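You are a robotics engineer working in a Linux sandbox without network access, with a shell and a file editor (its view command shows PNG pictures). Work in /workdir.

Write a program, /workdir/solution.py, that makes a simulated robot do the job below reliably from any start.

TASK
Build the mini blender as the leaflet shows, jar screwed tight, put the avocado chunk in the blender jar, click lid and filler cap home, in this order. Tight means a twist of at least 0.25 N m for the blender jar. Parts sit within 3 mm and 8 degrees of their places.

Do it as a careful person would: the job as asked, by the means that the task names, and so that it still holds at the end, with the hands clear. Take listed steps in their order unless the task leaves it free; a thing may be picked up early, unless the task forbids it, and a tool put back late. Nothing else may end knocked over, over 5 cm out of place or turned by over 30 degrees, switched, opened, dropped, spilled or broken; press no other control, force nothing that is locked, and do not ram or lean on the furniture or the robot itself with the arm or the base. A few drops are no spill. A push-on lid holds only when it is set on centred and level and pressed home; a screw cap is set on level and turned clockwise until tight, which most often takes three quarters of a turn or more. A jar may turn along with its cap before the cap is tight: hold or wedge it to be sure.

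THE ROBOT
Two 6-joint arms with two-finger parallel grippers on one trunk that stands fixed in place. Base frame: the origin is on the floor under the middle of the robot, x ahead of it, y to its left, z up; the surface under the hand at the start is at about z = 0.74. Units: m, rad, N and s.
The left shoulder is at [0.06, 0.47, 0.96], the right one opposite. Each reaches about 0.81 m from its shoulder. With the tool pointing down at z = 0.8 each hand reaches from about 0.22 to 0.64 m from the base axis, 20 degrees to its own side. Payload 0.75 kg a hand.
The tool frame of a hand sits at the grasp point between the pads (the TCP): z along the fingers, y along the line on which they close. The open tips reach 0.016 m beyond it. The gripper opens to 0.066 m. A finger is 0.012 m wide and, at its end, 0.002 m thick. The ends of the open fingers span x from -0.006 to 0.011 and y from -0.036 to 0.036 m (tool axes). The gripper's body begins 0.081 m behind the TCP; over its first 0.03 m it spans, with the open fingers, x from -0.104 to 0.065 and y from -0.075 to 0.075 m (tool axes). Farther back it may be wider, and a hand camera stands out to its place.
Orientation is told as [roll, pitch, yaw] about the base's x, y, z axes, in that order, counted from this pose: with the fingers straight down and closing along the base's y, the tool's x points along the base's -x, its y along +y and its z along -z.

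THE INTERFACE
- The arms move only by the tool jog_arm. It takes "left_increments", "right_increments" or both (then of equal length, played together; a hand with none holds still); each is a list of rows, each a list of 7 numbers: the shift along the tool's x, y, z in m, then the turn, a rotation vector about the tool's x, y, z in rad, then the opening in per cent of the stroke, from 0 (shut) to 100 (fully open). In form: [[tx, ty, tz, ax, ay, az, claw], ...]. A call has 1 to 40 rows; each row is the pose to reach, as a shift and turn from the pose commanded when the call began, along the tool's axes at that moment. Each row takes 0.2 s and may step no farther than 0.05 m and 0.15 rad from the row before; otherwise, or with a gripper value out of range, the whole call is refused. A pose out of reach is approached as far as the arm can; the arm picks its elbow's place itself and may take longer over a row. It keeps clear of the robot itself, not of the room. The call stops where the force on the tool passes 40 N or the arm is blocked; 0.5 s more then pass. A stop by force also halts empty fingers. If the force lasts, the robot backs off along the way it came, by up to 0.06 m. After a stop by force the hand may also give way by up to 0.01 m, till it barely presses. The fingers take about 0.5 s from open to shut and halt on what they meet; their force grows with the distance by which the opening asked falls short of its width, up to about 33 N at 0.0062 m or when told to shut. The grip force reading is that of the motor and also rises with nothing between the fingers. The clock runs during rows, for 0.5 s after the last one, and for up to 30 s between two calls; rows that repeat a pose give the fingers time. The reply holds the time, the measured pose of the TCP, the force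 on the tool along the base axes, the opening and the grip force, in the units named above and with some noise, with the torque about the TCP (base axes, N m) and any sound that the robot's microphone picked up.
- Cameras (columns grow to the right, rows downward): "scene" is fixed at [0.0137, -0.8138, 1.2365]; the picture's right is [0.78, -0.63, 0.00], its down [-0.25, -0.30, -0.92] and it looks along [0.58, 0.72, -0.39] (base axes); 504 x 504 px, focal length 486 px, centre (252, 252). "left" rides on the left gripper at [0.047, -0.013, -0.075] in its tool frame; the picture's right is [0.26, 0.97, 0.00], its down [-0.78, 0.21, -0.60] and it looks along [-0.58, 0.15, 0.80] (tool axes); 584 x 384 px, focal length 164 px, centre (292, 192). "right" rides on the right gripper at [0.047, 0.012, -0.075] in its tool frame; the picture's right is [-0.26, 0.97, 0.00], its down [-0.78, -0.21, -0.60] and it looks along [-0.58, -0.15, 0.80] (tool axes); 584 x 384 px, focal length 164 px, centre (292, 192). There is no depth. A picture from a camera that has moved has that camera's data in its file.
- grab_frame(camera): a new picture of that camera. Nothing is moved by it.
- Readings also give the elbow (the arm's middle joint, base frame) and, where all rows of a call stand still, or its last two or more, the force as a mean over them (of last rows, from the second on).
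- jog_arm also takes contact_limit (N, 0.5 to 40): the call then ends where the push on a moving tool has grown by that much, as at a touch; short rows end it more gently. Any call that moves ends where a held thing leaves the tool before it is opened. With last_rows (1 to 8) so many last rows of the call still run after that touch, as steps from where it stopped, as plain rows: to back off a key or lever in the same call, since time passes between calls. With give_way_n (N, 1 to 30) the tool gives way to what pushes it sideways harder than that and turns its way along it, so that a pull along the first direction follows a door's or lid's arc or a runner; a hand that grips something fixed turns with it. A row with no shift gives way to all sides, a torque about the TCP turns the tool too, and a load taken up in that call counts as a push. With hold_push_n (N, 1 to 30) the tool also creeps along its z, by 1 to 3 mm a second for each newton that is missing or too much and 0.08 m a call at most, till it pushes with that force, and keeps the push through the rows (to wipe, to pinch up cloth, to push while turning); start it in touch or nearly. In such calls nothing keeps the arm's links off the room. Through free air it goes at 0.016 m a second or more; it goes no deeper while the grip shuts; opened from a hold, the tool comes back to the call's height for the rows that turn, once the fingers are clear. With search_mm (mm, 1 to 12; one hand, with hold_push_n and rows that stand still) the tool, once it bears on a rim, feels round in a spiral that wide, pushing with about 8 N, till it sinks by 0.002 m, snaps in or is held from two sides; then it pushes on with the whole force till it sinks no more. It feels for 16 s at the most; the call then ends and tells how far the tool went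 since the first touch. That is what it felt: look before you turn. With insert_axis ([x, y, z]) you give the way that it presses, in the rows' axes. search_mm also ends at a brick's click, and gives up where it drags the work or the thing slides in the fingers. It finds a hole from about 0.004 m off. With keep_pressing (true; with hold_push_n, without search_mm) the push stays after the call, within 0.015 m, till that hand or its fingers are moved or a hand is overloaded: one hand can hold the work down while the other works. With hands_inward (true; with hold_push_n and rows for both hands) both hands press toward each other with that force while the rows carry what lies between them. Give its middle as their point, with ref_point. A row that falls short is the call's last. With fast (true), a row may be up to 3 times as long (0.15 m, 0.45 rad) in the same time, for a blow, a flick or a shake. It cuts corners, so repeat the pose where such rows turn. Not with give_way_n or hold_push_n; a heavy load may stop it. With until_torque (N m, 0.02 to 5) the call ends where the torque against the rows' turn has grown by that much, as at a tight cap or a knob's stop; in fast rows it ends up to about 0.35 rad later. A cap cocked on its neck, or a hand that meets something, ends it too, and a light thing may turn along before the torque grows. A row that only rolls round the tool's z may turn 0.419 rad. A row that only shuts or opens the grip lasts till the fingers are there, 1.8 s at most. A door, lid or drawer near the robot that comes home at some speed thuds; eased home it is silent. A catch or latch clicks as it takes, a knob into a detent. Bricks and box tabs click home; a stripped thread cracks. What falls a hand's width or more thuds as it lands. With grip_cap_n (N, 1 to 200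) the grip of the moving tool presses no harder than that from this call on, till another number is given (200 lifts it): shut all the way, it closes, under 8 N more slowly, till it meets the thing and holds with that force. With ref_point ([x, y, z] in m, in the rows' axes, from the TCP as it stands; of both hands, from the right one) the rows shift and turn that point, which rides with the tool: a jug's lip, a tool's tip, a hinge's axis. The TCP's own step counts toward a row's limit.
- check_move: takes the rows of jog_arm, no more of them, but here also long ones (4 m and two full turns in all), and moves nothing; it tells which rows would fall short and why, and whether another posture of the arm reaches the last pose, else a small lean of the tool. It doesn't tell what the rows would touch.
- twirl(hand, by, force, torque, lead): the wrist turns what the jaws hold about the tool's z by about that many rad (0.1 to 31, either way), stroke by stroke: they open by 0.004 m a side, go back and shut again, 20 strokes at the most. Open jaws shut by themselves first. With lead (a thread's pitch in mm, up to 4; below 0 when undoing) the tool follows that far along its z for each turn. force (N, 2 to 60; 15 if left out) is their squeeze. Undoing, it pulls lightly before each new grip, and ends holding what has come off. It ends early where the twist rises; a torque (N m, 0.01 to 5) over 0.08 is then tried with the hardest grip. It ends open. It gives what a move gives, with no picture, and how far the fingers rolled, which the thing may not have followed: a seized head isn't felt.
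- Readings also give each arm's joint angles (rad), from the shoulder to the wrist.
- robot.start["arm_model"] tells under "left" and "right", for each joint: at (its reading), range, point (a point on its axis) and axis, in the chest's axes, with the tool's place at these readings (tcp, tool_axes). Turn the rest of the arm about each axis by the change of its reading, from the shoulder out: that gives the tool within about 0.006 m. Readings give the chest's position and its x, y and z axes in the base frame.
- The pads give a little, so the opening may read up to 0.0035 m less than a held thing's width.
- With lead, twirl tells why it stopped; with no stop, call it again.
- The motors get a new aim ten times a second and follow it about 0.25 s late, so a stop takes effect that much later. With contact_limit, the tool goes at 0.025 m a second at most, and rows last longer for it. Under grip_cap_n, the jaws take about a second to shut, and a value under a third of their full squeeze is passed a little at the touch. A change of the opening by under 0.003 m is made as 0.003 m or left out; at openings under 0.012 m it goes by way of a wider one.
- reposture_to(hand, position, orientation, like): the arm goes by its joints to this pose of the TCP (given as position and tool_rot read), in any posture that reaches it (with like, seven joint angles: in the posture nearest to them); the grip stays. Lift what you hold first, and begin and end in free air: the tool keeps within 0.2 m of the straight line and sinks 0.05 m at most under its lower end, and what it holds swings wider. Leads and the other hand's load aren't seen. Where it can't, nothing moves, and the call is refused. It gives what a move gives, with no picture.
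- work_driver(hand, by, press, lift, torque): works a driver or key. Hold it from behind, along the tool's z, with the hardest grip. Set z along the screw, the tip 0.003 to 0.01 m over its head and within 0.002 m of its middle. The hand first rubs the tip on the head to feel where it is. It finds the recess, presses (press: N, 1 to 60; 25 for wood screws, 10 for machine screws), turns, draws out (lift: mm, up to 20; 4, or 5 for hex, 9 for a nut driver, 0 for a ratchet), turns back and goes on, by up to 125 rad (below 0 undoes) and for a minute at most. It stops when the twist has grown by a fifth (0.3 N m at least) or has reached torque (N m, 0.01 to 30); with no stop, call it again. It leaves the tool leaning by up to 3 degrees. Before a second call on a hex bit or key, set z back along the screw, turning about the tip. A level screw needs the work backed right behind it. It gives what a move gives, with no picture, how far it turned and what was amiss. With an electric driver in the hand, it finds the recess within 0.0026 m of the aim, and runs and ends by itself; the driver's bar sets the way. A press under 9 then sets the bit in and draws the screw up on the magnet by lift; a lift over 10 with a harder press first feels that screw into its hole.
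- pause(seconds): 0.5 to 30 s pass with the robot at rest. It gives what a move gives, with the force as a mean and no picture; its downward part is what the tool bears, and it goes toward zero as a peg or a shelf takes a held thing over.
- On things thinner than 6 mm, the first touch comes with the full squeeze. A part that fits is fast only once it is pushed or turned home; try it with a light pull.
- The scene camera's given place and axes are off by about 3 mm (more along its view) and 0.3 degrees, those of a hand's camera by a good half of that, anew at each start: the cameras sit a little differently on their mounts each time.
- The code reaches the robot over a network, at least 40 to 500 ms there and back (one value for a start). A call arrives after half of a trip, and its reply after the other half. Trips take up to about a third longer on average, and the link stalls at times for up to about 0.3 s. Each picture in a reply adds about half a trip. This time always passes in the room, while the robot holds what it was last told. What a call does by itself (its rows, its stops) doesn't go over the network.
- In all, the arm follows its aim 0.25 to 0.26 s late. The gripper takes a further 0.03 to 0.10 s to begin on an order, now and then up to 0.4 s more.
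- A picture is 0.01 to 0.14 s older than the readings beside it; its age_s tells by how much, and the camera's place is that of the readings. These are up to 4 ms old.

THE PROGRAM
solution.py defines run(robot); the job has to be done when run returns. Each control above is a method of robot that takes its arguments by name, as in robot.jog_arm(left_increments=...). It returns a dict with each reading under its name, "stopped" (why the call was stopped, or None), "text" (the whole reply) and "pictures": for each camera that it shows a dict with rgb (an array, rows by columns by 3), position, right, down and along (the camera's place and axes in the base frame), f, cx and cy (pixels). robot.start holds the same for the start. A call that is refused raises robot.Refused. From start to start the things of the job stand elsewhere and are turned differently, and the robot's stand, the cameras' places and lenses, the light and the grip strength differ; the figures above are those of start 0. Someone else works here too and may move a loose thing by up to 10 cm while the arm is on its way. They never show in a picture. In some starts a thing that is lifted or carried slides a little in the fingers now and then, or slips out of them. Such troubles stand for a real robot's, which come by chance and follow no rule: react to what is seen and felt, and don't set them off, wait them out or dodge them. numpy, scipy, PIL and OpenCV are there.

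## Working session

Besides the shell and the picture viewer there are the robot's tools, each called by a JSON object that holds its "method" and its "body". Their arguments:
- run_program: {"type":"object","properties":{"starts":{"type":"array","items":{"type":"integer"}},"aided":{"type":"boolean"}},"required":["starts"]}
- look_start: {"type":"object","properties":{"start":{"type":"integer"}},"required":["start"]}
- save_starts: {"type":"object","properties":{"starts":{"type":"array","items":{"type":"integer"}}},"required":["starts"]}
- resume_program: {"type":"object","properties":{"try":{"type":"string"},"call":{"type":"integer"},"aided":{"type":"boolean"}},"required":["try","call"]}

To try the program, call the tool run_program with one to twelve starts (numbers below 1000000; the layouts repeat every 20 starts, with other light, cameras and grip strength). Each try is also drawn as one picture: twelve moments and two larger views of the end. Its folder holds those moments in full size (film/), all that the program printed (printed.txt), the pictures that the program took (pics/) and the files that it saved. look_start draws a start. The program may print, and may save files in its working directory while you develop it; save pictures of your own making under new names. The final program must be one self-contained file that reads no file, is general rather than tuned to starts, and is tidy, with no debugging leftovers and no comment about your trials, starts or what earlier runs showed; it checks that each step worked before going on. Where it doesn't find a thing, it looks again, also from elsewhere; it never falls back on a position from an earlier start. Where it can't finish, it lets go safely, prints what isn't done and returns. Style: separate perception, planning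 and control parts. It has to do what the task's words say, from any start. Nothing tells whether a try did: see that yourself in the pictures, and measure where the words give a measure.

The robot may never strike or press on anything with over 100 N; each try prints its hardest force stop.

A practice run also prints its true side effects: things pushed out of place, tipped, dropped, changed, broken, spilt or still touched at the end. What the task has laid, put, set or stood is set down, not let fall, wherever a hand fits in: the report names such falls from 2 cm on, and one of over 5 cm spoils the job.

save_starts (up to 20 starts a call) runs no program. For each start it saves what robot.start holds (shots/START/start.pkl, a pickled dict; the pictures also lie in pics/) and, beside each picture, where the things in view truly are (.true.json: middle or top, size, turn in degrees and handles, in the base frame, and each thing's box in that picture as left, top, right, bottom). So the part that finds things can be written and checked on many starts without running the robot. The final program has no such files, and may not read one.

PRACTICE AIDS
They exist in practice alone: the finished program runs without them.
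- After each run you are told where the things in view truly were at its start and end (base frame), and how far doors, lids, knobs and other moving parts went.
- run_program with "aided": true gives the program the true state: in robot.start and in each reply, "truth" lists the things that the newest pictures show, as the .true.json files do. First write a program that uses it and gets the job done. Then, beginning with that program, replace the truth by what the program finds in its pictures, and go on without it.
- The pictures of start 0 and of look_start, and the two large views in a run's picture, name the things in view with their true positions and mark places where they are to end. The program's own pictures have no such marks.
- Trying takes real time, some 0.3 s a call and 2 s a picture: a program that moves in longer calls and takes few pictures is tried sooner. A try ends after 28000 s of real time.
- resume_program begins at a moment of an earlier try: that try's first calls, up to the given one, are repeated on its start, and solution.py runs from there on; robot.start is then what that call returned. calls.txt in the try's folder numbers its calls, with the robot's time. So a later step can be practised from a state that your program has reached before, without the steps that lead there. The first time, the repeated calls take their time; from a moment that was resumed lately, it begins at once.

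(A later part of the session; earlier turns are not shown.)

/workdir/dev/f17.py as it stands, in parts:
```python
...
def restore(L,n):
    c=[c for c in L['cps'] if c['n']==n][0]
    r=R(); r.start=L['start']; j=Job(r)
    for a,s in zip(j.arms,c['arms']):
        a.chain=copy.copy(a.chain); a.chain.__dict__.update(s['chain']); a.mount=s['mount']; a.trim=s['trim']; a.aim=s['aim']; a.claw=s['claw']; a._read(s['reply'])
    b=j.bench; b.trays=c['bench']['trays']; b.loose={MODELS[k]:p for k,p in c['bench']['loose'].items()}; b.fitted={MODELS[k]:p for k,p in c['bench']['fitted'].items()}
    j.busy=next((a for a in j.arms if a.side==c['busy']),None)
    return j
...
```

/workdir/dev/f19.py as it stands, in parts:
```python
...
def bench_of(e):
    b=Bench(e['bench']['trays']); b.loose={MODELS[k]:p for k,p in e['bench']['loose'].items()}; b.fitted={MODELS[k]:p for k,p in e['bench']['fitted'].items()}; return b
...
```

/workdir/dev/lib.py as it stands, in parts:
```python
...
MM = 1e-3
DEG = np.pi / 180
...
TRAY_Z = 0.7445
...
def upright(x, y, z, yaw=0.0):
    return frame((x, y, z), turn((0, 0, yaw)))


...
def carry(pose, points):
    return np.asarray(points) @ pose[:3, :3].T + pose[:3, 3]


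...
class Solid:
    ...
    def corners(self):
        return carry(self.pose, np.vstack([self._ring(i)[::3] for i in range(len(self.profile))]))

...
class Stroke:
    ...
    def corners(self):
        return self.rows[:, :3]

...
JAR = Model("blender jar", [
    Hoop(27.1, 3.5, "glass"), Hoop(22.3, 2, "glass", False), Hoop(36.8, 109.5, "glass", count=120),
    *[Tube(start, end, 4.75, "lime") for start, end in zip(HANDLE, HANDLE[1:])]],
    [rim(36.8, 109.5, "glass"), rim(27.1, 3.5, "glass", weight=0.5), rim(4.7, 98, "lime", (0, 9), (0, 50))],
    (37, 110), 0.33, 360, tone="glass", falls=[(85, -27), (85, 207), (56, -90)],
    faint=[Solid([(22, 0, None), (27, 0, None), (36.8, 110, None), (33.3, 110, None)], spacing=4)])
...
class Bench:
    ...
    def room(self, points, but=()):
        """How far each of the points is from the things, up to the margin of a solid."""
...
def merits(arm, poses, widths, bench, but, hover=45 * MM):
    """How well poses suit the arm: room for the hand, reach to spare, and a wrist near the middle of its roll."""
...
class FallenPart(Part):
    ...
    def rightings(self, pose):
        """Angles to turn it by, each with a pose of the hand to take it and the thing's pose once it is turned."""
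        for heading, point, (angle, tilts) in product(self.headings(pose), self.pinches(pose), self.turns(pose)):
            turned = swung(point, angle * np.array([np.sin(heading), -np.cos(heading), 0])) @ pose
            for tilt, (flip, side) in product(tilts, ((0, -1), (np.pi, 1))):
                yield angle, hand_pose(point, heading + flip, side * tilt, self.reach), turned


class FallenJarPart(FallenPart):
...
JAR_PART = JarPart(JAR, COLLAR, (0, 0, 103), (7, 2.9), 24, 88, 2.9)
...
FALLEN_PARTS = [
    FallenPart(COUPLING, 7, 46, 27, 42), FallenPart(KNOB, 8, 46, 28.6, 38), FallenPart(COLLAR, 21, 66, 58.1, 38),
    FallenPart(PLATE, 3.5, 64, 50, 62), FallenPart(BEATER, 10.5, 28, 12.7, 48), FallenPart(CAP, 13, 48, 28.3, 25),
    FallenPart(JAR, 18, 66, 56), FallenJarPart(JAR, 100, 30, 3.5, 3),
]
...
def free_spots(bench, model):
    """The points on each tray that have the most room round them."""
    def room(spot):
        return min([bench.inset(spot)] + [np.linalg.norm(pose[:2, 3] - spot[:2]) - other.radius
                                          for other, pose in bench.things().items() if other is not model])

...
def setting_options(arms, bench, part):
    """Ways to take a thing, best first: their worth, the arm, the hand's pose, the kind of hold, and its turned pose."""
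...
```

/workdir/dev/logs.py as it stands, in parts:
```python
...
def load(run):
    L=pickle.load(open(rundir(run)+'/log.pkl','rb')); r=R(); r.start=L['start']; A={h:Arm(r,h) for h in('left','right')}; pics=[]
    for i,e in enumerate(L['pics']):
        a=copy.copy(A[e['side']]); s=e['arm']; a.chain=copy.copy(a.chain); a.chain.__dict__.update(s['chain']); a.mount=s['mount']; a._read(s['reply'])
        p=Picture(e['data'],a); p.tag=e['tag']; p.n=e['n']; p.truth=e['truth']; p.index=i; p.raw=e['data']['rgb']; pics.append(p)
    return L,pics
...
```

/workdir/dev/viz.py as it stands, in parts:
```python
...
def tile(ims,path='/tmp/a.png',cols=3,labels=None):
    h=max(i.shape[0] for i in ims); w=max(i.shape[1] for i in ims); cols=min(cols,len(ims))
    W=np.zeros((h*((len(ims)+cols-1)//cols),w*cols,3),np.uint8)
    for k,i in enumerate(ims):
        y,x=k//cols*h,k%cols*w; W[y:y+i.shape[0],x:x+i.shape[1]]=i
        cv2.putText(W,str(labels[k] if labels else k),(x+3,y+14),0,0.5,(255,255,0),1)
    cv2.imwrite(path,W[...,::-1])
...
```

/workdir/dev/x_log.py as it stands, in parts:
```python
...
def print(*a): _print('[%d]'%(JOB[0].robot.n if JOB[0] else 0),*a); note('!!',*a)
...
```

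```bash
cd /workdir; cat src/b_control.py; cat src/d_models.py; cat dev/build.py; cat dev/x_log.py; cat dev/f19.py; cat dev/f17.py
```

```text
# ======================================================================================
# Control
# ======================================================================================

STROKE = 0.066
JOINT_STIFFNESS = np.array([45.0, 280.0, 260.0, 15.0, 80.0, 10.0])  # N m per rad
SAG = 2.45e-3  # rad per N m of the arm's weight
FRICTION = 1.85e-3  # rad per N m of the arm's weight
PLAIN_FRICTION = np.array([2.0, 0.0, 0.0, 1.5, 2.5, 2.5]) * 1e-3  # rad


class Arm:
    """Moves one arm in joint space, making up for the sag and the friction of its soft joints.

    `told` is the chain by which the robot reads and takes poses, `chain` the calibrated one. A joint stays put
    while its aim lies within a dead band below its angle, so it is aimed at that end of the band in whose
    direction it has to go, and at the middle when it has to stay.
    """

    def __init__(self, robot, side):
        self.robot, self.side = robot, side
        start = robot.start
        self.told = self.chain = Chain(start["arm_model"][side], np.array(start["chest position"]))
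        self._read(start)
        self.told_mount = self.mount = inverse(self.pose) @ camera_pose(start["pictures"][side])
        self.trim = np.zeros(6)
        self.claw = 100.0
        self.aim = None
        self.load = None  # the range of the opening while the hand holds something
        self.clicks = 0

    def _read(self, reply):
        axes = Rotation.from_euler("xyz", reply[self.side + "_tool_rot"]).as_matrix() @ FINGERS_DOWN
        angles = np.array(reply[self.side + "_joint angles"])[Chain.JOINTS]
        self.joints = self.told.blend(angles, frame(reply[self.side + "_position"], axes))
        self.width = reply[self.side + "_gripper_width"]
        self.squeeze = reply[self.side + "_finger_force"]
        self.force = np.array(reply.get(self.side + "_mean force", reply[self.side + "_wrist_force"]))
        self.torque = np.array(reply[self.side + "_torque"])
        self.reply = reply

    def _call(self, control, **arguments):
        try:
            self._read(control(**arguments))
        except self.robot.Refused as refusal:
            raise Setback(f"the robot refused a move ({refusal})") from refusal
        self.clicks += any("heard" in line and ("snap" in line or "click" in line)
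                           for line in self.reply["text"].splitlines())

    @property
    def pose(self):
        return self.chain.pose(self.joints)

    def look(self):
        return Picture(self.robot.grab_frame(camera=self.side)["pictures"][self.side], self)

    def lead(self, joints, ways=0):
        """The aims for the joints to arrive at these angles going their ways (1, -1, or 0 to stay)."""
        torques = self.told.weight_torques(joints)
        return joints - SAG * torques + self.trim + ways * (PLAIN_FRICTION + FRICTION * np.abs(torques))

    def anchor(self):
        """Makes the commanded pose known without moving the hand."""
        self.aim = self.lead(self.joints)
        pose = self.told.pose(self.aim)
        angles = Rotation.from_matrix(pose[:3, :3] @ FINGERS_DOWN).as_euler("xyz")
        self._call(self.robot.reposture_to, hand=self.side, position=pose[:3, 3].tolist(),
                   orientation=angles.tolist(), like=np.insert(self.aim, 2, 0).tolist())

    def play(self, aims, **options):
        """Sends joint aims as rows and tells whether they all ran."""
        rows, last = [], self.aim
        for aim in aims:
            step = twist_between(self.told.pose(last), self.told.pose(aim))
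            parts = int(max(np.linalg.norm(step[:3]) / 0.045, np.linalg.norm(step[3:]) / 0.135)) + 1
            rows += [last + (aim - last) * (k + 1) / parts for k in range(parts)]
            last = aim
        for first in range(0, len(rows), 40):
            chunk, back = rows[first:first + 40], inverse(self.told.pose(self.aim))
            steps = [back @ self.told.pose(aim) for aim in chunk]
            increments = [[*map(float, step[:3, 3]), *map(float, turn_vector(step)), float(self.claw)]
                          for step in steps]
            self._call(self.robot.jog_arm, **{self.side + "_increments": increments}, **options)
            self.aim, stopped = chunk[-1], self.reply["stopped"] or "out of reach" in self.reply["text"]
            if stopped:
                self.anchor()
            if self.load and not self.load[0] < self.width < self.load[1]:
                self.load = None
                raise Slip("it slipped out of the fingers")
            if stopped:
                return False
        return True

    def follow(self, path, free=True):
        """Leads the joint readings along a path; in free air, what they miss its end by trims later aims."""
        aims = []
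        for last, joints in zip([self.joints, *path], path):
            step = joints - last
            ways = np.sign(step) * (np.abs(step) > 0.02 * np.abs(step).max())
            aims.append(self.lead(joints, ways))
        done = self.play(aims + aims[-1:])
        if free:
            if not done:
                raise Setback("the arm was stopped on its way")
            self.trim += 0.2 * (ways != 0) * np.clip(path[-1] - self.joints, -4e-3, 4e-3)

    def _eased(self, target, pace, least=0):
        step = twist_between(self.pose, target)
        count = int(max(np.linalg.norm(step[:3]) / pace, np.linalg.norm(step[3:]) / (4 * pace), least)) + 2
        return (1 - np.cos(np.pi * np.arange(1, count + 1) / count)) / 2

    def path(self, poses):
        path = [self.joints]
        for pose in poses:
            path.append(self.chain.solve(pose, path[-1]))
            if path[-1] is None:
                raise Setback("a pose is out of reach")
        return path[1:]

    def move(self, target, pace=0.02, free=True):
        """Goes to the target along a straight line, by about `pace` for each row."""
        start, step = self.pose, twist_between(self.pose, target)
        self.follow(self.path([nudged(start, share * step) for share in self._eased(target, pace)]), free)

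    def haul(self, target, stride=0.015):
        """Goes to the target against friction, leaning into it by as much as the joints trail."""
        start, step = self.pose, twist_between(self.pose, target)
        count = int(np.linalg.norm(step[:3]) / stride) + 1
        strain = np.zeros(6)
        for joints in self.path([nudged(start, min((k + 1) / count, 1) * step) for k in range(count + 2)]):
            last, aim = self.aim, self.lead(joints) + strain
            if not self.play([last + (aim - last) * share for share in (0.33, 0.67, 1)]):
                return
            strain = np.clip(strain + 0.6 * (joints - self.joints), -6 / JOINT_STIFFNESS, 6 / JOINT_STIFFNESS)

    def arc(self, target, pace=0.022):
        """The poses on the way to the target when all joints turn in step."""
        goal = self.chain.posture(target)
        if goal is None:
            raise Setback("a pose is out of reach")
        step = goal - self.joints
        shares = self._eased(target, pace, np.abs(step).max() / (4 * pace))
        return [self.chain.pose(self.joints + share * step) for share in shares]

    def swing(self, target, height=0.0):
        """Goes to the target along the arc, but nowhere below the height."""
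        self.follow(self.path([self.aloft(pose, height) for pose in self.arc(target)]))

    def aloft(self, pose, height=0.0):
        """The pose raised to at least that height, and drawn toward the shoulder as far as the reach demands."""
        pose = raised(pose, max(0.0, height - pose[2, 3]))
        inward = unit((self.chain.shoulder - pose[:3, 3]) * (1, 1, 0))
        for _ in range(60):
            if self.chain.stretch(pose) < LONGEST_STRETCH - 2 * MM:
                break
            pose[:3, 3] += 3 * MM * inward
        return pose

    def travel(self, target, height):
        """Goes up to the height, across, and down to the target."""
        if self.pose[2, 3] < height - 3 * MM:
            self.move(self.aloft(self.pose, height))
        above = self.aloft(target, height)
        self.swing(above, height)
        if not np.allclose(above, target):
            self.move(target)

    def rest(self):
        """Lets every joint stand free in the middle of its dead band."""
        self.play([self.lead(self.joints)] * 2)

    def set_fingers(self, width, squeeze=200):
        self.claw = float(np.clip(100 * width / STROKE, 0, 100))
        self.play([self.aim] * (6 if squeeze < 200 else 3), grip_cap_n=squeeze)

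    def open_wide(self):
        if self.width < STROKE - 3 * MM:
            self.set_fingers(STROKE)

    def bear(self, joints, force, twist=(0, 0, 0)):
        """The aims that make the hand, held up at these readings, exert a force and a twist."""
        torques = self.chain.jacobian(joints).T @ np.r_[force, twist]
        ways = np.sign(torques) * (np.abs(torques) > 0.3) * np.array([0, 1, 1, 0, 0, 0])
        return self.lead(joints, ways) + torques / JOINT_STIFFNESS

    def press(self, force):
        """Pushes straight down, free to slide sideways."""
        self.play([self.bear(self.joints, -force * UP)] * 3)

    def glide(self, target, height, point=TIP):
        """Comes down on the target from that height in short steps, which steer a point given in the tool's axes.

        It ends early where something bears the hand, and tells how far above the target that is.
        """
        self.move(self.aloft(raised(target, height + 8 * MM)), 8 * MM)
        self.move(raised(target, height), 8 * MM, free=False)
        outward = unit((target[:3, 3] - self.chain.shoulder) * (1, 1, 0))
        across, last_way = np.cross(UP, outward), 0
        for _ in range(int(height / (2 * MM)) + 5):
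            error = carry(target, point) - carry(self.pose, point)
            if error[2] > -0.7 * MM or self.force[2] > 6:
                break
            step, aside = np.clip(-error[2], 1.5 * MM, 3.5 * MM), error @ across
            way = np.sign(aside) * (abs(aside) > 0.4 * MM)
            shift = np.clip(0.5 * error @ outward, -0.3 * step, 0.3 * step) * outward - step * UP
            shift += (0.5 * aside * abs(way) + 0.7 * MM * (way - last_way)) * across
            last_way, aim = way, self.told.solve(frame(shift) @ self.told.pose(self.aim), self.aim)
            if aim is None or not self.play([aim] * 2):
                break
        return self.pose[2, 3] - target[2, 3]

    def lower(self, target, height, point=TIP):
        """Glides down until something bears the hand, and lets it sink in; tells how far above the target that is."""
        self.glide(raised(target, -2 * MM), height + 2 * MM, point)
        for _ in range(4):
            level = self.pose[2, 3]
            self.press(5)
            if level - self.pose[2, 3] < 0.5 * MM:
                break
        return self.pose[2, 3] - target[2, 3]

    @property
    def clockwise(self):
        """The sign with which the last joint turns the hand clockwise, seen from above."""
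        return -np.sign(self.chain.jacobian(self.joints)[5, 5])

    @property
    def twist(self):
        """The clockwise twist that the hand exerts, by the torque reading and by how far the wrist trails."""
        return (self.torque[2] + JOINT_STIFFNESS[5] * self.clockwise * (self.aim[5] - self.joints[5]) - 0.1) / 2


# ======================================================================================
# Perception: what the things look like (mm; each stands on the origin of its own frame)
# ======================================================================================

def finger_strokes(width):
    """The straight stretches of the fingers' outline, in the tool's axes."""
    edges = [((8.5, 3.85, 13.1), (16.9, 20.6, -27.4), (1, 1, 0), 30),
             ((-3.33, 0.65, 11.0), (-22.4, 5.85, -42.2), (-1, -1, 0), 40),
             ((5.3, 0.22, 15.9), (0.6, 0.14, 15.7), (0, -1, 1), 4)]
    shift = np.array([0, width / 2 / MM, 0])
    return [Stroke((start + shift) * side, (end + shift) * side, out * side, "dark", count)
            for side in np.array([(1, 1, 1), (1, -1, 1)]) for start, end, out, count in edges]


class Model:
    """A kind of thing.

    Upright, it has a shape to see, marks to search for, a size (radius and height), a share of its outline that
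    makes sure it is there, and a turn after which it looks alike (none if it is round). Its whole shape adds the
    faint solids, and gives its own tone to the faces that have none. Its body is what a hand may meet. Its falls are
    the leans, and the spins about its axis, at which it can come to lie.
    """

    def __init__(self, name, shape, marks, size, sure, period=0.0, faint=(), tone="any", falls=()):
        self.name, self.shape, self.marks, self.sure, self.period = name, shape, marks, sure, period * DEG
        self.radius, self.height = np.array(size) * MM
        self.whole_shape = [solid.all_round(tone) if isinstance(solid, Solid) else solid for solid in (*shape, *faint)]
        self.opaque = [solid for solid in self.whole_shape[:len(shape)] if solid.opaque]
        self.body = [*self.opaque, *faint]
        self.corners = np.vstack([solid.corners() for solid in self.body])
        self.falls = [self.footed(turn((0, lean * DEG, 0)) @ turn((0, 0, spin * DEG))) for lean, spin in falls]

    @property
    def yaws(self):
        return np.arange(0, self.period, 1.6 * MM / self.radius + 5 * DEG) if self.period else [0.0]

    def footed(self, axes):
        """The pose with these axes at which the thing rests on the origin."""
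        return frame(-np.r_[axes[:2, 2] * self.height / 2, (self.corners @ axes[2]).min()], axes)

    def middle(self, pose):
        return carry(pose, self.height / 2 * UP)

    def sure_at(self, pose):
        return 0.75 * self.sure if has_fallen(pose) else self.sure


def block(half, low, high, tone, at, yaw=0.0, side=None, **options):
    """A small box whose top face has the tone."""
    return Solid([(0, low, None), (0.3, low, side), (0.3, high, tone), (0, high, None)], np.subtract(half, 0.3),
                 (*at, 0), yaw, creases=() if side else (2,), **options)


def spokes(count, radius):
    """Points evenly spread round a circle, each with its direction."""
    return [(radius * np.array([np.cos(yaw), np.sin(yaw)]), yaw) for yaw in np.arange(count) * 2 * np.pi / count]


def tray(tone, depth):
    shape = Solid([(13.5, 4, tone), (15, depth, tone), (12, depth, None), (0, 4, None)], (120, 100), spacing=4,
                  opaque=False)
    wall = Solid([(11, 0, None), (15, 0, None), (15, depth, None), (11, depth, None)], (120, 100), spacing=8)
    return Model(tone + " tray", [shape], [rim(15, depth, tone, (120, 100))], (180, depth), 0.7, 180, [wall])


TRAYS = [tray("blue", 13.0), tray("pink", 11.0)]
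TRAY_HALF = np.array([0.135, 0.115])
KNOB_SHAFT = -79.0

BASE = Model("blender base", [
    Solid([(0, 0, None), (59.7, 0, "dark"), (59.7, 11.6, "dark"), (57.3, 11.61, "lime"), (56.8, 20, "lime"),
< truncated lines 306-311 >
..., 24.9, "lime", (17.35, 13.1), (-70.75, 0))],
    (60, 84), 0.3, 360)
COUPLING = Model("drive coupling", [
    Solid([(3.45, 0, None), (14, 0, "dark"), (14, 11, "dark"), (8, 11, "light"), (3.45, 11, None)], creases=(4,))],
    [rim(14, 9, "dark"), rim(3.45, 11, "dark", weight=0.3)], (14, 14), 0.68, tone="dark", falls=[(90, 0), (180, 0)],
    faint=[block((3.2, 1.2), 11, 14, "light", at, yaw, spacing=0.8) for at, yaw in spokes(6, 10.6)])
KNOB = Model("speed knob", [
    Solid([(0, 10, None), (3, 10, None), (3, 0, None), (14.9, 0, None), (14.9, 14.7, None), (13.65, 16, "any"),
           (0, 16, None)], creases=(2, 3, 5)),
    block((1.55, 6.2), 16, 16.4, "red", (0, 7.4), spacing=0.8, opaque=False)],
    [rim(13.65, 16, "any"), rim(0.3, 16.4, "red", (1.25, 5.9), (0, 7.4))], (15, 16.5), 0.56, 360,
    falls=[(90, 0), (180, 0)])
COLLAR = Model("jar collar", [
    Solid([(17.15, 18, None), (26.4, 18, None), (26.4, 0, None), (29.5, 0, None), (29.5, 34.3, "any"),
           (27, 34.3, "dark"), (26.4, 20.2, "any"), (17.15, 20.2, None)], creases=(4, 6, 7), spacing=2),
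    *[block((3.8, 4.4), 0, 11, "dark", (0, 32.35 * side), side="dark") for side in (1, -1)]],
    [rim(29.5, 34.3, "dark"), rim(17.25, 20.2, "light", weight=0.4),
     *[rim(0.5, 11, "dark", (3.3, 3.9), (0, 32.35 * side), weight=0.15) for side in (1, -1)]],
    (30, 35), 0.52, 180, tone="dark", falls=[(90, 0), (180, 0)])
PLATE = Model("spindle plate", [
    Solid([(0, 0, "dark"), (12, 0, "dark"), (12, 5, None), (25.3, 5, None), (25.3, 7, "any"), (7.4, 7, None),
           (7.4, 16, "any"), (2.3, 16, None), (2.3, 26.5, "any"), (0, 26.5, None)], creases=(4, 5), spacing=1.5)],
    [rim(25.3, 7, "any"), rim(7.4, 12, "any", weight=0.5)], (25, 26.5), 0.56, falls=[(139, 0)])
RING = Model("sealing ring", [
    Solid([(19.45, 0, None), (24.95, 0, None), (24.95, 5.5, "red"), (19.45, 5.5, None)], spacing=2)],
    [rim(24.95, 5, "red"), rim(19.45, 5, "blue")], (25, 5.5), 0.7)
BEATER = Model("beater", [
    Solid([(0, 0, None), (6.8, 0, "any"), (6.8, 12, "any"), (4.9, 16, "any"), (0, 16, None)], creases=(2, 3),
          spacing=1),
    *[block((5.85, 1.8), 1, 4.3, "light", at, yaw, spacing=1) for at, yaw in spokes(4, 11)]],
    [rim(6.6, 15, "light"), *[rim(0.3, 4.3, "light", (5.2, 1.6), at, yaw, 0.5) for at, yaw in spokes(4, 11)]],
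    (17.5, 16), 0.45, 90, tone="light", falls=[(122, 45)])
HANDLE = [(0, 33, 45.4), (0, 58.3, 52.6), (0, 60, 95.8), (0, 38, 99)]
JAR = Model("blender jar", [
    Hoop(27.1, 3.5, "glass"), Hoop(22.3, 2, "glass", False), Hoop(36.8, 109.5, "glass", count=120),
    *[Tube(start, end, 4.75, "lime") for start, end in zip(HANDLE, HANDLE[1:])]],
    [rim(36.8, 109.5, "glass"), rim(27.1, 3.5, "glass", weight=0.5), rim(4.7, 98, "lime", (0, 9), (0, 50))],
    (37, 110), 0.33, 360, tone="glass", falls=[(85, -27), (85, 207), (56, -90)],
    faint=[Solid([(22, 0, None), (27, 0, None), (36.8, 110, None), (33.3, 110, None)], spacing=4)])
AVOCADO = Model("avocado chunk", [
    Solid([(0, 0, None), (9, 1, "lime"), (13.5, 5, "lime"), (15, 11, "lime"), (14, 17.5, "lime"), (11, 22.5, "lime"),
           (6, 26, "lime"), (0, 27, None)], (0, 4))],
    [rim(14.5, 14, "lime", (0, 4))], (19, 27), 0.35, 180)
LID = Model("jar lid", [
    Solid([(12.5, 0, None), (33, 0, None), (33, 6, None), (38.3, 6, "dark"), (38.3, 9.2, "dark"), (19.15, 9.2, None),
           (19.15, 22.8, "any"), (15.5, 22.8, "any"), (12.5, 22.8, None)], creases=(8,), spacing=2)],
    [rim(38.3, 9.2, "dark"), rim(12.5, 22.8, "any", weight=0.3)], (38.5, 23), 0.45)
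CAP = Model("filler cap", [
    Solid([(0, 0, None), (11.5, 0, None), (11.5, 7.5, None), (14.9, 7.5, None), (14.9, 18.6, "yellow"),
           (0, 18.6, None)], creases=(4,))],
    [rim(15, 17, "yellow")], (15, 20), 0.68, tone="yellow", falls=[(90, 0), (180, 0)])
import sys,glob
parts=sorted(glob.glob('/workdir/src/[a-y]_*.py'))
txt=''.join(open(p).read() for p in parts)
open('/workdir/dev/lib.py','w').write(txt)
if len(sys.argv)>1:
    extra=''.join('\n\n'+open(p).read() for p in sys.argv[1:] if p!='final')
    open('/workdir/solution.py','w').write(txt+extra)
import pickle, time, traceback
np.set_printoptions(precision=1,suppress=True,linewidth=200)
NAMES={'drive coupling':COUPLING,'speed knob':KNOB,'jar collar':COLLAR,'spindle plate':PLATE,'sealing ring':RING,'blunt beater':BEATER,'jar lid':LID,'filler cap':CAP,'mini blender base':BASE,'blender jar':JAR,'avocado chunk':AVOCADO}
TNAME={m:n for n,m in NAMES.items()}; MODELS={m.name:m for m in NAMES.values()}
LOG=dict(pics=[],calls=[],meas=[],cps=[]); TRUTH={}; TAG=['']; JOB=[None]; LINES=[]; SHIFT={}
_print=print
def note(*a): LINES.append('[%d] '%(JOB[0].robot.n if JOB[0] else 0)+' '.join(str(x) for x in a))
def print(*a): _print('[%d]'%(JOB[0].robot.n if JOB[0] else 0),*a); note('!!',*a)
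def truth_of(rep): return {t['name']+' top'*('centre' not in t):t for t in rep.get('truth',[]) if 'centre' in t or 'top' in t}
class Proxy:
    def __init__(s,robot,start=None,n=0): s._r=robot; s.start=start or robot.start; s.n=n; s.Refused=robot.Refused; TRUTH.update(truth_of(s.start)); TRUTH.update(truth_of(robot.start))
    def __getattr__(s,k):
        f=getattr(s._r,k)
        def g(**kw):
            s.n+=1; rep=f(**kw); new=truth_of(rep); j=JOB[0]
            for n,t in new.items():
                if n in NAMES and n in TRUTH and not(n=='mini blender base' and j.busy and j.busy.claw==0 and not j.hold) and not(j.hold and j.hold.part.model is NAMES[n]) and NAMES[n] not in j.bench.fitted and np.linalg.norm(np.subtract(t['centre'],TRUTH[n]['centre']))>0.004: note('MOVED',n,TRUTH[n]['centre'],'->',t['centre'],'yaw',TRUTH[n]['yaw'],t['yaw'],'tilt',t['tilt'])
            TRUTH.update(new)
            LOG['calls'].append((s.n,TAG[0],k,kw,{a:b for a,b in rep.items() if a not in('pictures','truth')}))
            if rep.get('stopped'): note('stopped: %s'%str(rep['stopped'])[:150])
            for l in rep['text'].split('\n'):
                if 'heard' in l.lower(): note(l[:100])
            s.last=rep; return rep
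        return g
def arm_state(a): return dict(chain=dict(a.chain.__dict__),mount=a.mount,trim=a.trim.copy(),aim=a.aim,claw=a.claw,clicks=a.clicks,reply={k:v for k,v in a.reply.items() if k not in('pictures','truth')})
def set_state(a,s):
    a.chain=copy.copy(a.chain); a.chain.__dict__.update(s['chain']); a.mount=s['mount']; a.trim=s['trim']; a.aim=s['aim']; a.claw=s['claw']; a.clicks=s['clicks']; a._read(s['reply'])
def bench_state(b): return dict(trays=b.trays,loose={m.name:p.copy() for m,p in b.loose.items()},fitted={m.name:p.copy() for m,p in b.fitted.items()})
def true_pose(m):
    n=TNAME[m]; b=JOB[0].bench
    if n not in TRUTH or not b.trays: return None
    t=TRUTH[n]; shift=SHIFT.setdefault(0,b.trays[0][:2,3]-TRUTH['blue drying tray']['centre'][:2]); z=t['centre'][2]-t['size'][2]/2; f=b.floor(np.array(t['centre']))
    return upright(*(shift+t['centre'][:2]),f if abs(z-f)<2*MM else z,(t['yaw']+90)*DEG)@frame((0.021*(m is BASE),-0.016*(m is JAR),0))
def terr(m,P):
    T=true_pose(m)
    if T is None: return ''
    if TRUTH[TNAME[m]]['tilt']>40: return 'err %s tilt %.0f/%s'%(1000*(m.middle(P)-T[:3,3])[:2],lean_of(P)/DEG,TRUTH[TNAME[m]]['tilt'])
    return 'err %s'%(1000*(P[:3,3]-T[:3,3]))+(' %.0f'%(wrap(yaw_of(P)-yaw_of(T),m.period)/DEG) if m.period else '')+' tilt %.0f/%s'%(lean_of(P)/DEG,TRUTH[TNAME[m]]['tilt'])
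def wrapf(owner,name,after):
    f=owner[name] if isinstance(owner,dict) else getattr(owner,name)
    def g(*a,**k):
        r=f(*a,**k); after(r,*a,**k); return r
    owner.__setitem__(name,g) if isinstance(owner,dict) else setattr(owner,name,g)
def _look(p,a):
    d=dict(a.robot.last['pictures'][a.side]); d['rgb']=np.asarray(d['rgb'],np.uint8); j=JOB[0]; p.index=len(LOG['pics'])
    LOG['pics'].append(dict(n=a.robot.n,tag=TAG[0],side=a.side,data=d,arm=arm_state(a),truth=dict(TRUTH),bench=bench_state(j.bench),hold=j.hold and (j.hold.part.model.name,j.hold.grip.copy())))
wrapf(Arm,'look',_look); G=globals(); QUIET=[0]
wrapf(G,'calibrate',lambda r,*a: note('cal %.2f'%r[1]))
def _m(r,m,pose,pics,*a,**k):
    if k.get('reaches'): note('see #%d'%pics[-1].index,m.name,'%.2f'%r[1],1000*twist_between(pose,r[0])[:3],terr(m,r[0]))
wrapf(G,'measure',_m)
wrapf(G,'sift',lambda r,m,poses,pics: note('sift #%d'%(pics[-1].index if pics else -1),m.name,' '.join('L%.0f/%.2f'%(lean_of(p)/DEG,s) for p,s in r[:4]),terr(m,r[0][0]) if r else ''))
wrapf(G,'plan_setting',lambda r,arms,b,part: note('setting',r[0].side,type(r[2]).__name__,'t%.0f>%.0f L%.0f>%.0f'%(180-lean_of(r[1])/DEG,180-lean_of(r[3]@inverse(b.loose[part.model])@r[1])/DEG,lean_of(b.loose[part.model])/DEG,lean_of(r[3])/DEG),1000*r[3][:3,3]))
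wrapf(G,'candidates',lambda r,b,m,pics,c,rad: note('cand #%d'%(pics[-1].index if pics else -1),m.name,' '.join('%.2f'%s for _,s in r[:3]),terr(m,r[0][0]) if r else ''))
_find=Job.find
def find(j,m): note('FIND',m.name); _find(j,m)
Job.find=find
def _h(r,h,*a,**k):
    if abs(h.slide[0])>1.1*MM or abs(h.slide[1])>1.1*DEG: note('slide #%d'%r.index,h.slide/(MM,DEG),'w%.1f'%(1000*r.width),terr(h.part.model,h.pose))
wrapf(Hold,'look',_h)
wrapf(G,'measure_pinched',lambda r,m,grip,pinch,p: note('pinched #%d %.2f'%(p.index,r[1]),twist_between(grip,r[0])/np.repeat((MM,DEG),3),terr(m,p.tool@r[0])))
wrapf(Job,'has_entered',lambda r,j: note('entered',r,1000*(j.hold.pose[:3,3]-j.hold.part.seat_pose(j.bench)[:3,3]),terr(j.hold.part.model,j.hold.pose)))
wrapf(G,'measure_stack',lambda r,b,m,pics,*a,**k: note('stack #%d'%pics[-1].index,m.name,'%.2f %.2f'%r[2:],1000*twist_between(b.loose[BASE],r[0])[:3],'on',1000*r[1][:3,3],terr(m,r[0]@r[1])))
wrapf(G,'greenness',lambda r,*a: note('green %.2f'%r))
wrapf(G,'work_place',lambda r,arms,b: r is None or note('place',1000*r[:3,3],'from',1000*b.loose[BASE][:3,3]))
def _p(r,arms,b,part,*a):
    note('plan',r[0].side,'tilt %.0f roll %.0f'%((np.pi-lean_of(r[1]))/DEG,wrap(yaw_of(r[1]@frame(axes=FINGERS_DOWN))-bearing(r[0],r[1][:3,3]))/DEG),'room %.0f'%(1000*b.room(carry(r[1],finger_points(part.opening,part.width)),[part.model]).min()),np.array(r[2:])/DEG)
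wrapf(G,'plan_fitting',_p); wrapf(G,'plan_filling',_p)
wrapf(Arm,'glide',lambda r,a,T,h,p=TIP: note('glide',1000*(carry(a.pose,p)-carry(T,p)),'F%.0f w%.1f'%(a.force[2],1000*a.width)))
wrapf(Arm,'press',lambda r,a,f: f==5 or note('press %d z %.1f F%.0f'%(f,1000*(carry(a.pose,TIP)[2]-TABLE_Z),a.force[2])))
wrapf(Arm,'haul',lambda r,a,T: note('haul err',1000*twist_between(T,a.pose)[:3]))
_tw=Arm.twist.fget; TW=[]
Arm.twist=property(lambda a:(TW.append(round(float(_tw(a)),2)),TW[-1])[1])
wrapf(Job,'tighten',lambda r,j: note('twists',len(TW),TW[-8:],'max early',max(TW[:-6] or [0])))
_attempt=Job.attempt
def attempt(j,name,step):
    TAG[0]=name.split()[-1] if name[0]=='F' else name.split()[0]; note('=====',name,'t=%.0f'%max(a.reply['time_s'] for a in j.arms))
    LOG['cps'].append(dict(name=name,n=j.robot.n,arms=[arm_state(a) for a in j.arms],bench=bench_state(j.bench),busy=j.busy and j.busy.side,truth=dict(TRUTH)))
    return _attempt(j,name,step)
Job.attempt=attempt
RESUME=None; HOOKS=[]
def run(robot):
    if RESUME:
        L=pickle.load(open('/workdir/runs/%s/log.pkl'%RESUME[0],'rb')); c=[c for c in L['cps'] if c['n']==RESUME[1]][0]; TRUTH.update(c['truth'])
        j=JOB[0]=Job(Proxy(robot,L['start'],c['n'])); TRUTH.update(c['truth'])
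        for a,s in zip(j.arms,c['arms']): set_state(a,s)
        b=j.bench; b.trays=c['bench']['trays']; b.loose={MODELS[k]:p for k,p in c['bench']['loose'].items()}; b.fitted={MODELS[k]:p for k,p in c['bench']['fitted'].items()}
        j.busy=next((a for a in j.arms if a.side==c['busy']),None); steps=j.steps(); k=([n for n,_ in steps]+[c['name']]).index(c['name'])%len(steps) or 1; j.steps=lambda: steps[k:k+(RESUME[2] if len(RESUME)>2 else 99)]
    else: j=JOB[0]=Job(Proxy(robot))
    for h in HOOKS: h(j)
    t0=time.process_time()
    try: j.work()
    except Exception: _print(traceback.format_exc()[-700:])
    finally:
        note('cpu %.0f'%(time.process_time()-t0)); LOG['start']=j.robot.start; pickle.dump(LOG,open('log.pkl','wb')); open('notes.txt','w').write('\n'.join(LINES)+'\n')
# replay of find episodes: python3 f19.py RUN_startS [model] [max]
from logs import *
import re,time
ALL=(COUPLING,KNOB,COLLAR,PLATE,RING,BEATER,LID,CAP,BASE,JAR,AVOCADO); MODELS={m.name:m for m in ALL}
TN={COUPLING:'drive coupling',KNOB:'speed knob',COLLAR:'jar collar',PLATE:'spindle plate',RING:'sealing ring',BEATER:'blunt beater',LID:'jar lid',CAP:'filler cap',BASE:'mini blender base',JAR:'blender jar',AVOCADO:'avocado chunk'}
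def bench_of(e):
    b=Bench(e['bench']['trays']); b.loose={MODELS[k]:p for k,p in e['bench']['loose'].items()}; b.fitted={MODELS[k]:p for k,p in e['bench']['fitted'].items()}; return b
def episodes(run):
    L,pics=load(run)
    for l in open(rundir(run)+'/notes.txt'):
        m=re.search(r'sift #(\d+) ([a-z ]+?)( L| *$)',l)
        if m and int(m.group(1))>=0: k=int(m.group(1)); yield MODELS[m.group(2).strip()],pics[k-2:k+1],bench_of(L['pics'][k]),l
if __name__=='__main__':
  for run in sys.argv[2:]:
    cnt={}
    for m,ps,b,l in episodes(run):
        cnt[m]=cnt.get(m,0)+1
        if cnt[m]>int(sys.argv[1]): continue
        spot=np.r_[np.mean([p.tool[:2,3] for p in ps],0),TABLE_Z]; t=ps[-1].truth[TN[m]]; c=np.array(t['centre'])
        r=sift(m,guesses(b,m,ps,spot,0.15 if cnt[m]%2 else 0.03),ps)
        print(run[-2:],'#%d'%ps[-1].index,m.name.split()[-1][:6],'t%d d%.0f |'%(t['tilt'],1000*np.linalg.norm((c-spot)[:2])),'; '.join('L%.0f %.2f%s e%.0f z%+.0f'%(lean_of(p)/DEG,s,'*'*int(s>m.sure_at(p)),1000*np.linalg.norm((m.middle(p)-c)[:2]),1000*(m.middle(p)-c)[2]) for p,s in r[:3]))
from logs import *
import traceback
L=pickle.load(open(rundir('042_start50')+'/log.pkl','rb'))
MODELS={m.name:m for m in (COUPLING,KNOB,COLLAR,PLATE,RING,BEATER,LID,CAP,BASE,JAR,AVOCADO)}
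def restore(L,n):
    c=[c for c in L['cps'] if c['n']==n][0]
    r=R(); r.start=L['start']; j=Job(r)
    for a,s in zip(j.arms,c['arms']):
        a.chain=copy.copy(a.chain); a.chain.__dict__.update(s['chain']); a.mount=s['mount']; a.trim=s['trim']; a.aim=s['aim']; a.claw=s['claw']; a._read(s['reply'])
    b=j.bench; b.trays=c['bench']['trays']; b.loose={MODELS[k]:p for k,p in c['bench']['loose'].items()}; b.fitted={MODELS[k]:p for k,p in c['bench']['fitted'].items()}
    j.busy=next((a for a in j.arms if a.side==c['busy']),None)
    return j
if __name__=='__main__':
    j=restore(L,563); np.set_printoptions(precision=3)
    arm,hand,spin=plan_fitting(j.arms,j.bench,TOP_PARTS[1])
    print(hand, arm.chain.posture(hand), arm.chain.limits, arm.chain.stretch(hand))
    for h in (0,0.02,0.035,0.05,0.08,0.12,0.2):
        p=arm.aloft(raised(hand,h)); print(h,p[:3,3],arm.chain.stretch(p),arm.chain.posture(p))
    def play(a,aims,**k):
        a.joints=aims[-1]; a.aim=aims[-1]; return True
    Arm.play=play
    try: j.approach(CAP,lambda:(arm,hand,spin))
    except Exception: print(traceback.format_exc())
```

```bash
cd /workdir; cat dev/ed.py; cat dev/n.sh; dev/n.sh 048_start75 540 760 'glide|cand|sift' | cut -c1-170 | head -90
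```

```text
def sub(p,a,b):
    p='/workdir/'+p; s=open(p).read(); assert s.count(a)==1,(p,a[:60],s.count(a)); open(p,'w').write(s.replace(a,b))
def between(p,a,b,new):
    """replace from the start of a up to the start of b (or the end)"""
    p='/workdir/'+p; s=open(p).read(); assert s.count(a)==1,(p,a,s.count(a)); i=s.index(a); j=len(s) if b is None else s.index(b,i+len(a)); open(p,'w').write(s[:i]+new+s[j:])
#!/bin/bash
# n.sh RUN FROM TO [grep -v pattern]
awk -v a=$2 -v b=$3 '{n=substr($1,2)+0} n>=a&&n<=b' runs/$1/notes.txt | grep -v "${4:-XXXX}" | sed 's/  */ /g; s/\[ /[/g' | cut -c1-135
[547] glide [-0.5 -0.6 -0.5] F1 w24.4
[551] pinched #85 0.61 [0.4 2. 0.9 -1.3 -0.3 1.9] err [-0.5 3. -0.2] 0 tilt 1/2
[553] stopped: stopped in row 8 (right hand): the held thing left the tool; the commanded pose is now the measured one
[554] !! Fit the blender jar: it slipped out of the fingers.
[557] FIND blender jar
[569] cand #88 jar lid 0.32 0.12 0.11 err [83.9 250.8 -4.3] tilt 0/0
[569] cand #88 filler cap 0.29 0.23 err [140.3 263. -4.7] tilt 0/0
[569] cand #88 avocado chunk 0.74 0.36 0.26 err [-0.8 1.5 -0.6] -20 tilt 0/0
[569] cand #88 blender jar 0.12 0.10 err [-37.8 -25. ] tilt 0/85
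[569] sift #88 blender jar L85/0.66 L84/0.47 L53/0.25 L87/0.17 err [-2. 3.] tilt 85/85
[578] cand #91 blender jar 0.11 err [-21. 4.4] tilt 0/85
[578] sift #91 blender jar L85/0.60 L85/0.61 L84/0.43 L84/0.47 err [-2.6 2.6] tilt 85/85
[578] setting right FallenPart t0>0 L85>85 [516.3 -198.6 772.8]
[581] see #92 blender jar 0.60 [0.4 0.5 -0.5] err [-2. 2.9] tilt 85/85
[601] glide [-0.8 -0.2 0.2] F2 w66.0
[616] glide [-0.2 -0.4 -0.2] F2 w57.4
[621] FIND blender jar
[632] cand #96 jar lid 0.88 0.16 0.16 err [-0.7 0.8 -0.1] tilt 0/0
[632] cand #96 filler cap 0.32 0.19 0.17 err [83.5 83.3 -0.4] tilt 0/0
[632] cand #96 avocado chunk 0.62 0.31 0.31 err [-2.1 0.2 -0.5] 11 tilt 0/0
[632] cand #96 blender jar 0.18 0.15 0.05 err [-43.5 -20.4] tilt 0/85
[632] sift #96 blender jar L85/0.62 L84/0.48 L54/0.20 err [-2.8 -1.9] tilt 85/85
[641] cand #99 blender jar 0.14 err [-10.5 -17.1] tilt 0/85
[641] sift #99 blender jar L86/0.58 L86/0.55 L86/0.40 L86/0.48 err [-2.3 -0.4] tilt 86/85
[641] setting right FallenPart t20>20 L86>86 [536.1 -224.3 774. ]
[645] see #100 blender jar 0.56 [-0.3 -0. -1.4] err [-2.8 -1.2] tilt 86/85
[664] glide [-2.5 -1. -1.2] F1 w66.0
[677] MOVED jar lid [0.42, -0.281, 0.756] -> [0.42, -0.279, 0.761] yaw -90.0 -90.0 tilt 11
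[677] glide [1.6 1.6 0.6] F2 w57.4
[678] MOVED jar lid [0.42, -0.279, 0.761] -> [0.42, -0.277, 0.767] yaw -90.0 -89.0 tilt 24
[679] MOVED jar lid [0.42, -0.277, 0.767] -> [0.417, -0.284, 0.755] yaw -89.0 -91.0 tilt 0
[682] FIND blender jar
[693] cand #104 jar lid 0.91 0.24 0.20 err [-0.9 0.9 0. ] tilt 0/0
[693] cand #104 filler cap 0.32 0.20 0.17 err [106.3 60.2 -0.4] tilt 0/0
[693] cand #104 avocado chunk 0.59 0.35 0.30 err [-1.7 0. -0.2] 17 tilt 0/0
[693] cand #104 blender jar 0.08 err [-81.6 91.7] tilt 0/85
[693] sift #104 blender jar L85/0.61 L85/0.42 L80/0.24 L81/0.22 err [-3. -2.8] tilt 85/85
[702] cand #107 blender jar 0.12 err [-19.8 3. ] tilt 0/85
[702] sift #107 blender jar L86/0.57 L87/0.56 L86/0.45 L86/0.43 err [-2.8 -0.7] tilt 86/85
[702] setting right FallenPart t20>20 L86>86 [535.7 -225.4 774.5]
[706] see #108 blender jar 0.66 [-0.4 -0.9 -1.9] err [-3.1 -1.6] tilt 85/85
[726] glide [-1.4 -0.2 -3.1] F1 w66.0
[738] glide [-2.4 -1.1 -0.7] F1 w57.4
[743] FIND blender jar
[754] cand #112 jar lid 0.89 0.21 0.20 err [-1.4 1. 0.2] tilt 0/0
[754] cand #112 filler cap 0.32 0.20 0.17 err [101.9 57.6 -0.3] tilt 0/0
[754] cand #112 avocado chunk 0.62 0.37 0.30 err [-2.1 -0.1 -0.2] 14 tilt 0/0
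[754] cand #112 blender jar 0.10 0.04 err [-73.3 100.5] tilt 0/85
[754] sift #112 blender jar L85/0.59 L85/0.45 L87/0.22 L80/0.22 err [-3.6 -2.5] tilt 85/85
```

```bash
cd /workdir; cat dev/logs.py; cd dev; cat > f20.py <<'E'
from f19 import *
from f17 import restore
np.set_printoptions(precision=3,suppress=True,linewidth=200)
L,pics=load('048_start75')
cps=[c['n'] for c in L['cps']]; print(cps)
j=restore(L,[n for n in cps if n<560][-1])
for k in (92,100,108):
    e=L['pics'][k]; b=bench_of(e); P=b.loose[JAR]
    print(k,P[:3,3],P[:3,2],'handle',P[:3,1],{m.name:p[:2,3] for m,p in b.loose.items()})
    o=setting_options(j.arms,b,JAR_PART); print(len(o),[(round(w,1),a.side,type(kd).__name__) for w,a,h,kd,t in o[:4]])
print([t[:3,3] for t in b.trays]); print(np.array(free_spots(b,JAR)))
E
python3 f20.py; python3 logs.py 048_start75 100,108
```

```text
import sys; sys.path.insert(0,'/workdir/dev')
from lib import *; from viz import *
import pickle,glob,copy
np.set_printoptions(precision=1,suppress=True,linewidth=220)
class R: pass
def rundir(r):
    r=str(r); return sorted(glob.glob('/workdir/runs/'+(r if '_' in r else r.zfill(3)+'_*')))[0]
def load(run):
    L=pickle.load(open(rundir(run)+'/log.pkl','rb')); r=R(); r.start=L['start']; A={h:Arm(r,h) for h in('left','right')}; pics=[]
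    for i,e in enumerate(L['pics']):
        a=copy.copy(A[e['side']]); s=e['arm']; a.chain=copy.copy(a.chain); a.chain.__dict__.update(s['chain']); a.mount=s['mount']; a._read(s['reply'])
        p=Picture(e['data'],a); p.tag=e['tag']; p.n=e['n']; p.truth=e['truth']; p.index=i; p.raw=e['data']['rgb']; pics.append(p)
    return L,pics
def crop(p,box=(172,92,412,292),size=480,gamma=0.6):
    im=(255*(p.raw/255.)**gamma).astype(np.uint8)[box[1]:box[3],box[0]:box[2]]; k=size/im.shape[1]
    return cv2.resize(im,None,fx=k,fy=k,interpolation=cv2.INTER_CUBIC)
if __name__=='__main__':
    L,pics=load(sys.argv[1])
    if len(sys.argv)==2: print([(p.index,p.n,p.tag) for p in pics if p.tag!='survey'])
    else:
        idx=[int(i) for i in sys.argv[2].split(',')]; box=eval(sys.argv[3]) if len(sys.argv)>3 else (172,112,412,322)
        tile([crop(pics[i],box,500 if len(idx)>4 else 700) for i in idx],cols=3 if len(idx)>4 else 2,labels=['%d %s'%(pics[i].index,pics[i].tag) for i in idx])
[0, 39, 121, 173, 251, 338, 418, 469, 1853]
92 [ 0.457 -0.096  0.767] [0.758 0.646 0.088] handle [-0.54   0.697 -0.472] {'blender base': array([ 0.362, -0.018]), 'jar lid': array([ 0.414, -0.28 ]), 'filler cap': array([ 0.335, -0.29 ]), 'avocado chunk': array([ 0.375, -0.173]), 'blender jar': array([ 0.457, -0.096])}
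3 [(np.float64(5.0), 'right', 'FallenPart'), (np.float64(5.0), 'right', 'FallenPart'), (np.float64(5.0), 'right', 'FallenPart')]
100 [ 0.516 -0.197  0.771] [-0.937  0.344  0.065] handle [-0.339 -0.845 -0.414] {'blender base': array([ 0.362, -0.018]), 'jar lid': array([ 0.414, -0.28 ]), 'filler cap': array([ 0.335, -0.29 ]), 'avocado chunk': array([ 0.374, -0.175]), 'blender jar': array([ 0.516, -0.197])}
10 [(np.float64(4.7), 'right', 'FallenPart'), (np.float64(4.7), 'right', 'FallenPart'), (np.float64(4.7), 'right', 'FallenPart'), (np.float64(4.7), 'right', 'FallenPart')]
108 [ 0.538 -0.225  0.771] [-0.929  0.365  0.061] handle [-0.355 -0.833 -0.424] {'blender base': array([ 0.362, -0.018]), 'jar lid': array([ 0.412, -0.283]), 'filler cap': array([ 0.335, -0.29 ]), 'avocado chunk': array([ 0.373, -0.177]), 'blender jar': array([ 0.538, -0.225])}
10 [(np.float64(4.7), 'right', 'FallenPart'), (np.float64(4.7), 'right', 'FallenPart'), (np.float64(4.7), 'right', 'FallenPart'), (np.float64(4.7), 'right', 'FallenPart')]
[array([0.451, 0.197, 0.74 ]), array([ 0.434, -0.23 ,  0.74 ])]
[[ 0.481  0.197  0.745]
 [ 0.421  0.197  0.745]
 [ 0.461  0.197  0.745]
 [ 0.441  0.197  0.745]
 [ 0.465 -0.205  0.745]
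 [ 0.465 -0.18   0.745]
 [ 0.485 -0.18   0.745]
 [ 0.485 -0.205  0.745]]
```

View /tmp/a.png

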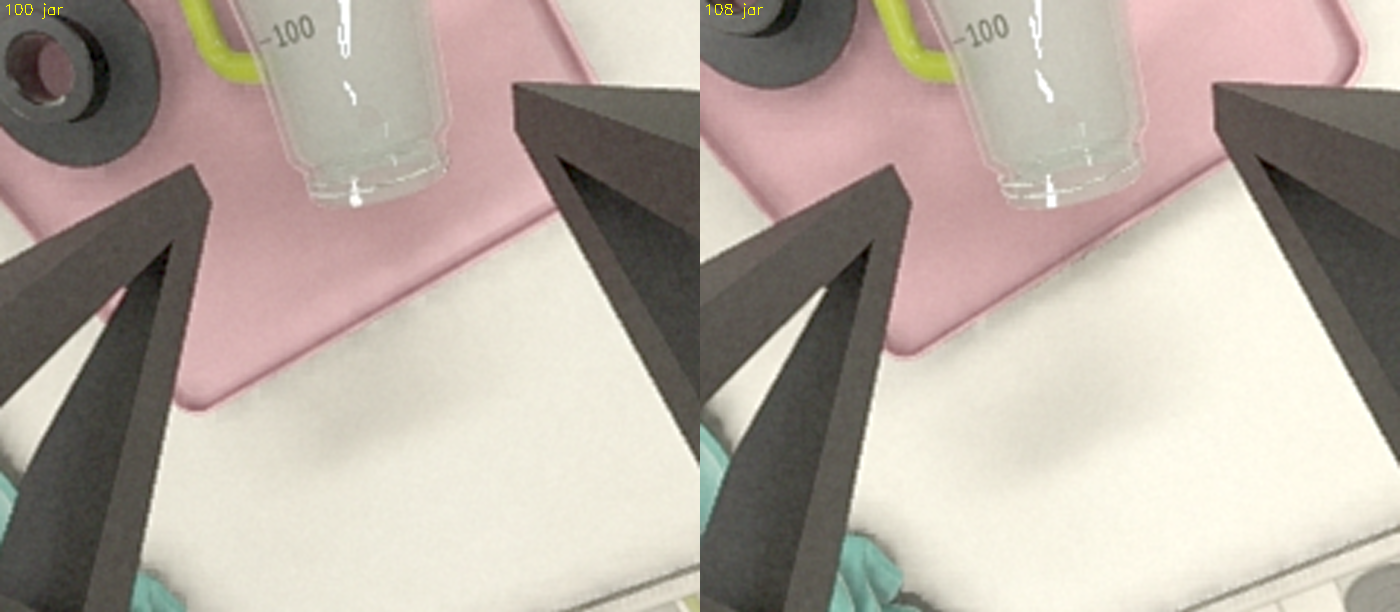

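```bash
cd /workdir/dev; cat > f21.py <<'E'
from viz import *
import cv2,glob,numpy as np
ims=[cv2.imread(sorted(glob.glob('/workdir/shots/%d/pics/*scene.png'%s))[0])[:,:,::-1] for s in (1,4,7,10,13,15)]
tile([np.ascontiguousarray(i) for i in ims],cols=3)
E
python3 f21.py
cat > f22.py <<'E'
from f19 import *
from f17 import restore
import time
np.set_printoptions(precision=3,suppress=True,linewidth=200)
L,pics=load('048_start75')
j=restore(L,469)
e=L['pics'][92]; b=bench_of(e); P=b.loose[JAR]
footed=JAR.footed(P[:3,:3]); kind=FALLEN_PARTS[-1]
for y in np.arange(-0.30,-0.1,0.03):
  row=[]
  for x in np.arange(0.40,0.56,0.03):
    s=''
    for yaw in np.arange(0,360,20)*DEG:
        place=upright(x,y,TRAY_Z,yaw)@footed; b.loose[JAR]=place
        clear=b.room(carry(place,JAR.corners[::3]),[JAR]).min()>4*MM
        if not clear: continue
        ways=list(kind.rightings(place)); n=0
        for arm in j.arms:
            w=merits(arm,[way[1] for way in ways],(kind.opening,kind.width),b,[JAR]); n+=(w>-np.inf).sum()
        if n: s+='%d '%(np.arctan2(place[1,2],place[0,2])/DEG%360)
    row.append('(%.2f %.2f) %s'%(x,y,s))
  print(' | '.join(row))
E
time python3 f22.py
```

```text
(0.40 -0.30)  | (0.43 -0.30) 220  | (0.46 -0.30) 220 260  | (0.49 -0.30) 220 260 280  | (0.52 -0.30) 100  | (0.55 -0.30) 120 140 200 220 
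(0.40 -0.27) 60  | (0.43 -0.27) 260 280 300 320  | (0.46 -0.27) 260 280 300  | (0.49 -0.27) 240 260 280 300  | (0.52 -0.27) 120  | (0.55 -0.27) 140 160 180 220 
(0.40 -0.24) 0  | (0.43 -0.24) 320 340  | (0.46 -0.24) 300 320  | (0.49 -0.24) 260 280 300  | (0.52 -0.24) 120  | (0.55 -0.24) 140 160 180 220 
(0.40 -0.21) 340  | (0.43 -0.21)  | (0.46 -0.21) 300 320  | (0.49 -0.21) 120 160 200 220 240 260 280 300  | (0.52 -0.21) 120  | (0.55 -0.21) 140 160 180 220 
(0.40 -0.18) 180 200 280 320 340 0  | (0.43 -0.18) 260 300  | (0.46 -0.18) 180 200 220 240 260 280 300 320  | (0.49 -0.18) 180 200 220 240 260 280 300  | (0.52 -0.18)  | (0.55 -0.18) 140 160 180 220 
(0.40 -0.15) 180 240 260 280 300 0  | (0.43 -0.15) 260 280 300  | (0.46 -0.15) 240 260 280 300  | (0.49 -0.15) 240 260 280 300  | (0.52 -0.15)  | (0.55 -0.15) 140 180 220 260 
(0.40 -0.12)  | (0.43 -0.12) 220 260 300 320 340  | (0.46 -0.12) 200 220 240 260 300 320  | (0.49 -0.12) 100 220 240 260 300  | (0.52 -0.12) 120 220 240 280  | (0.55 -0.12) 140 220 260 
real	0m8.400s
user	0m7.380s
sys	0m1.147s
```

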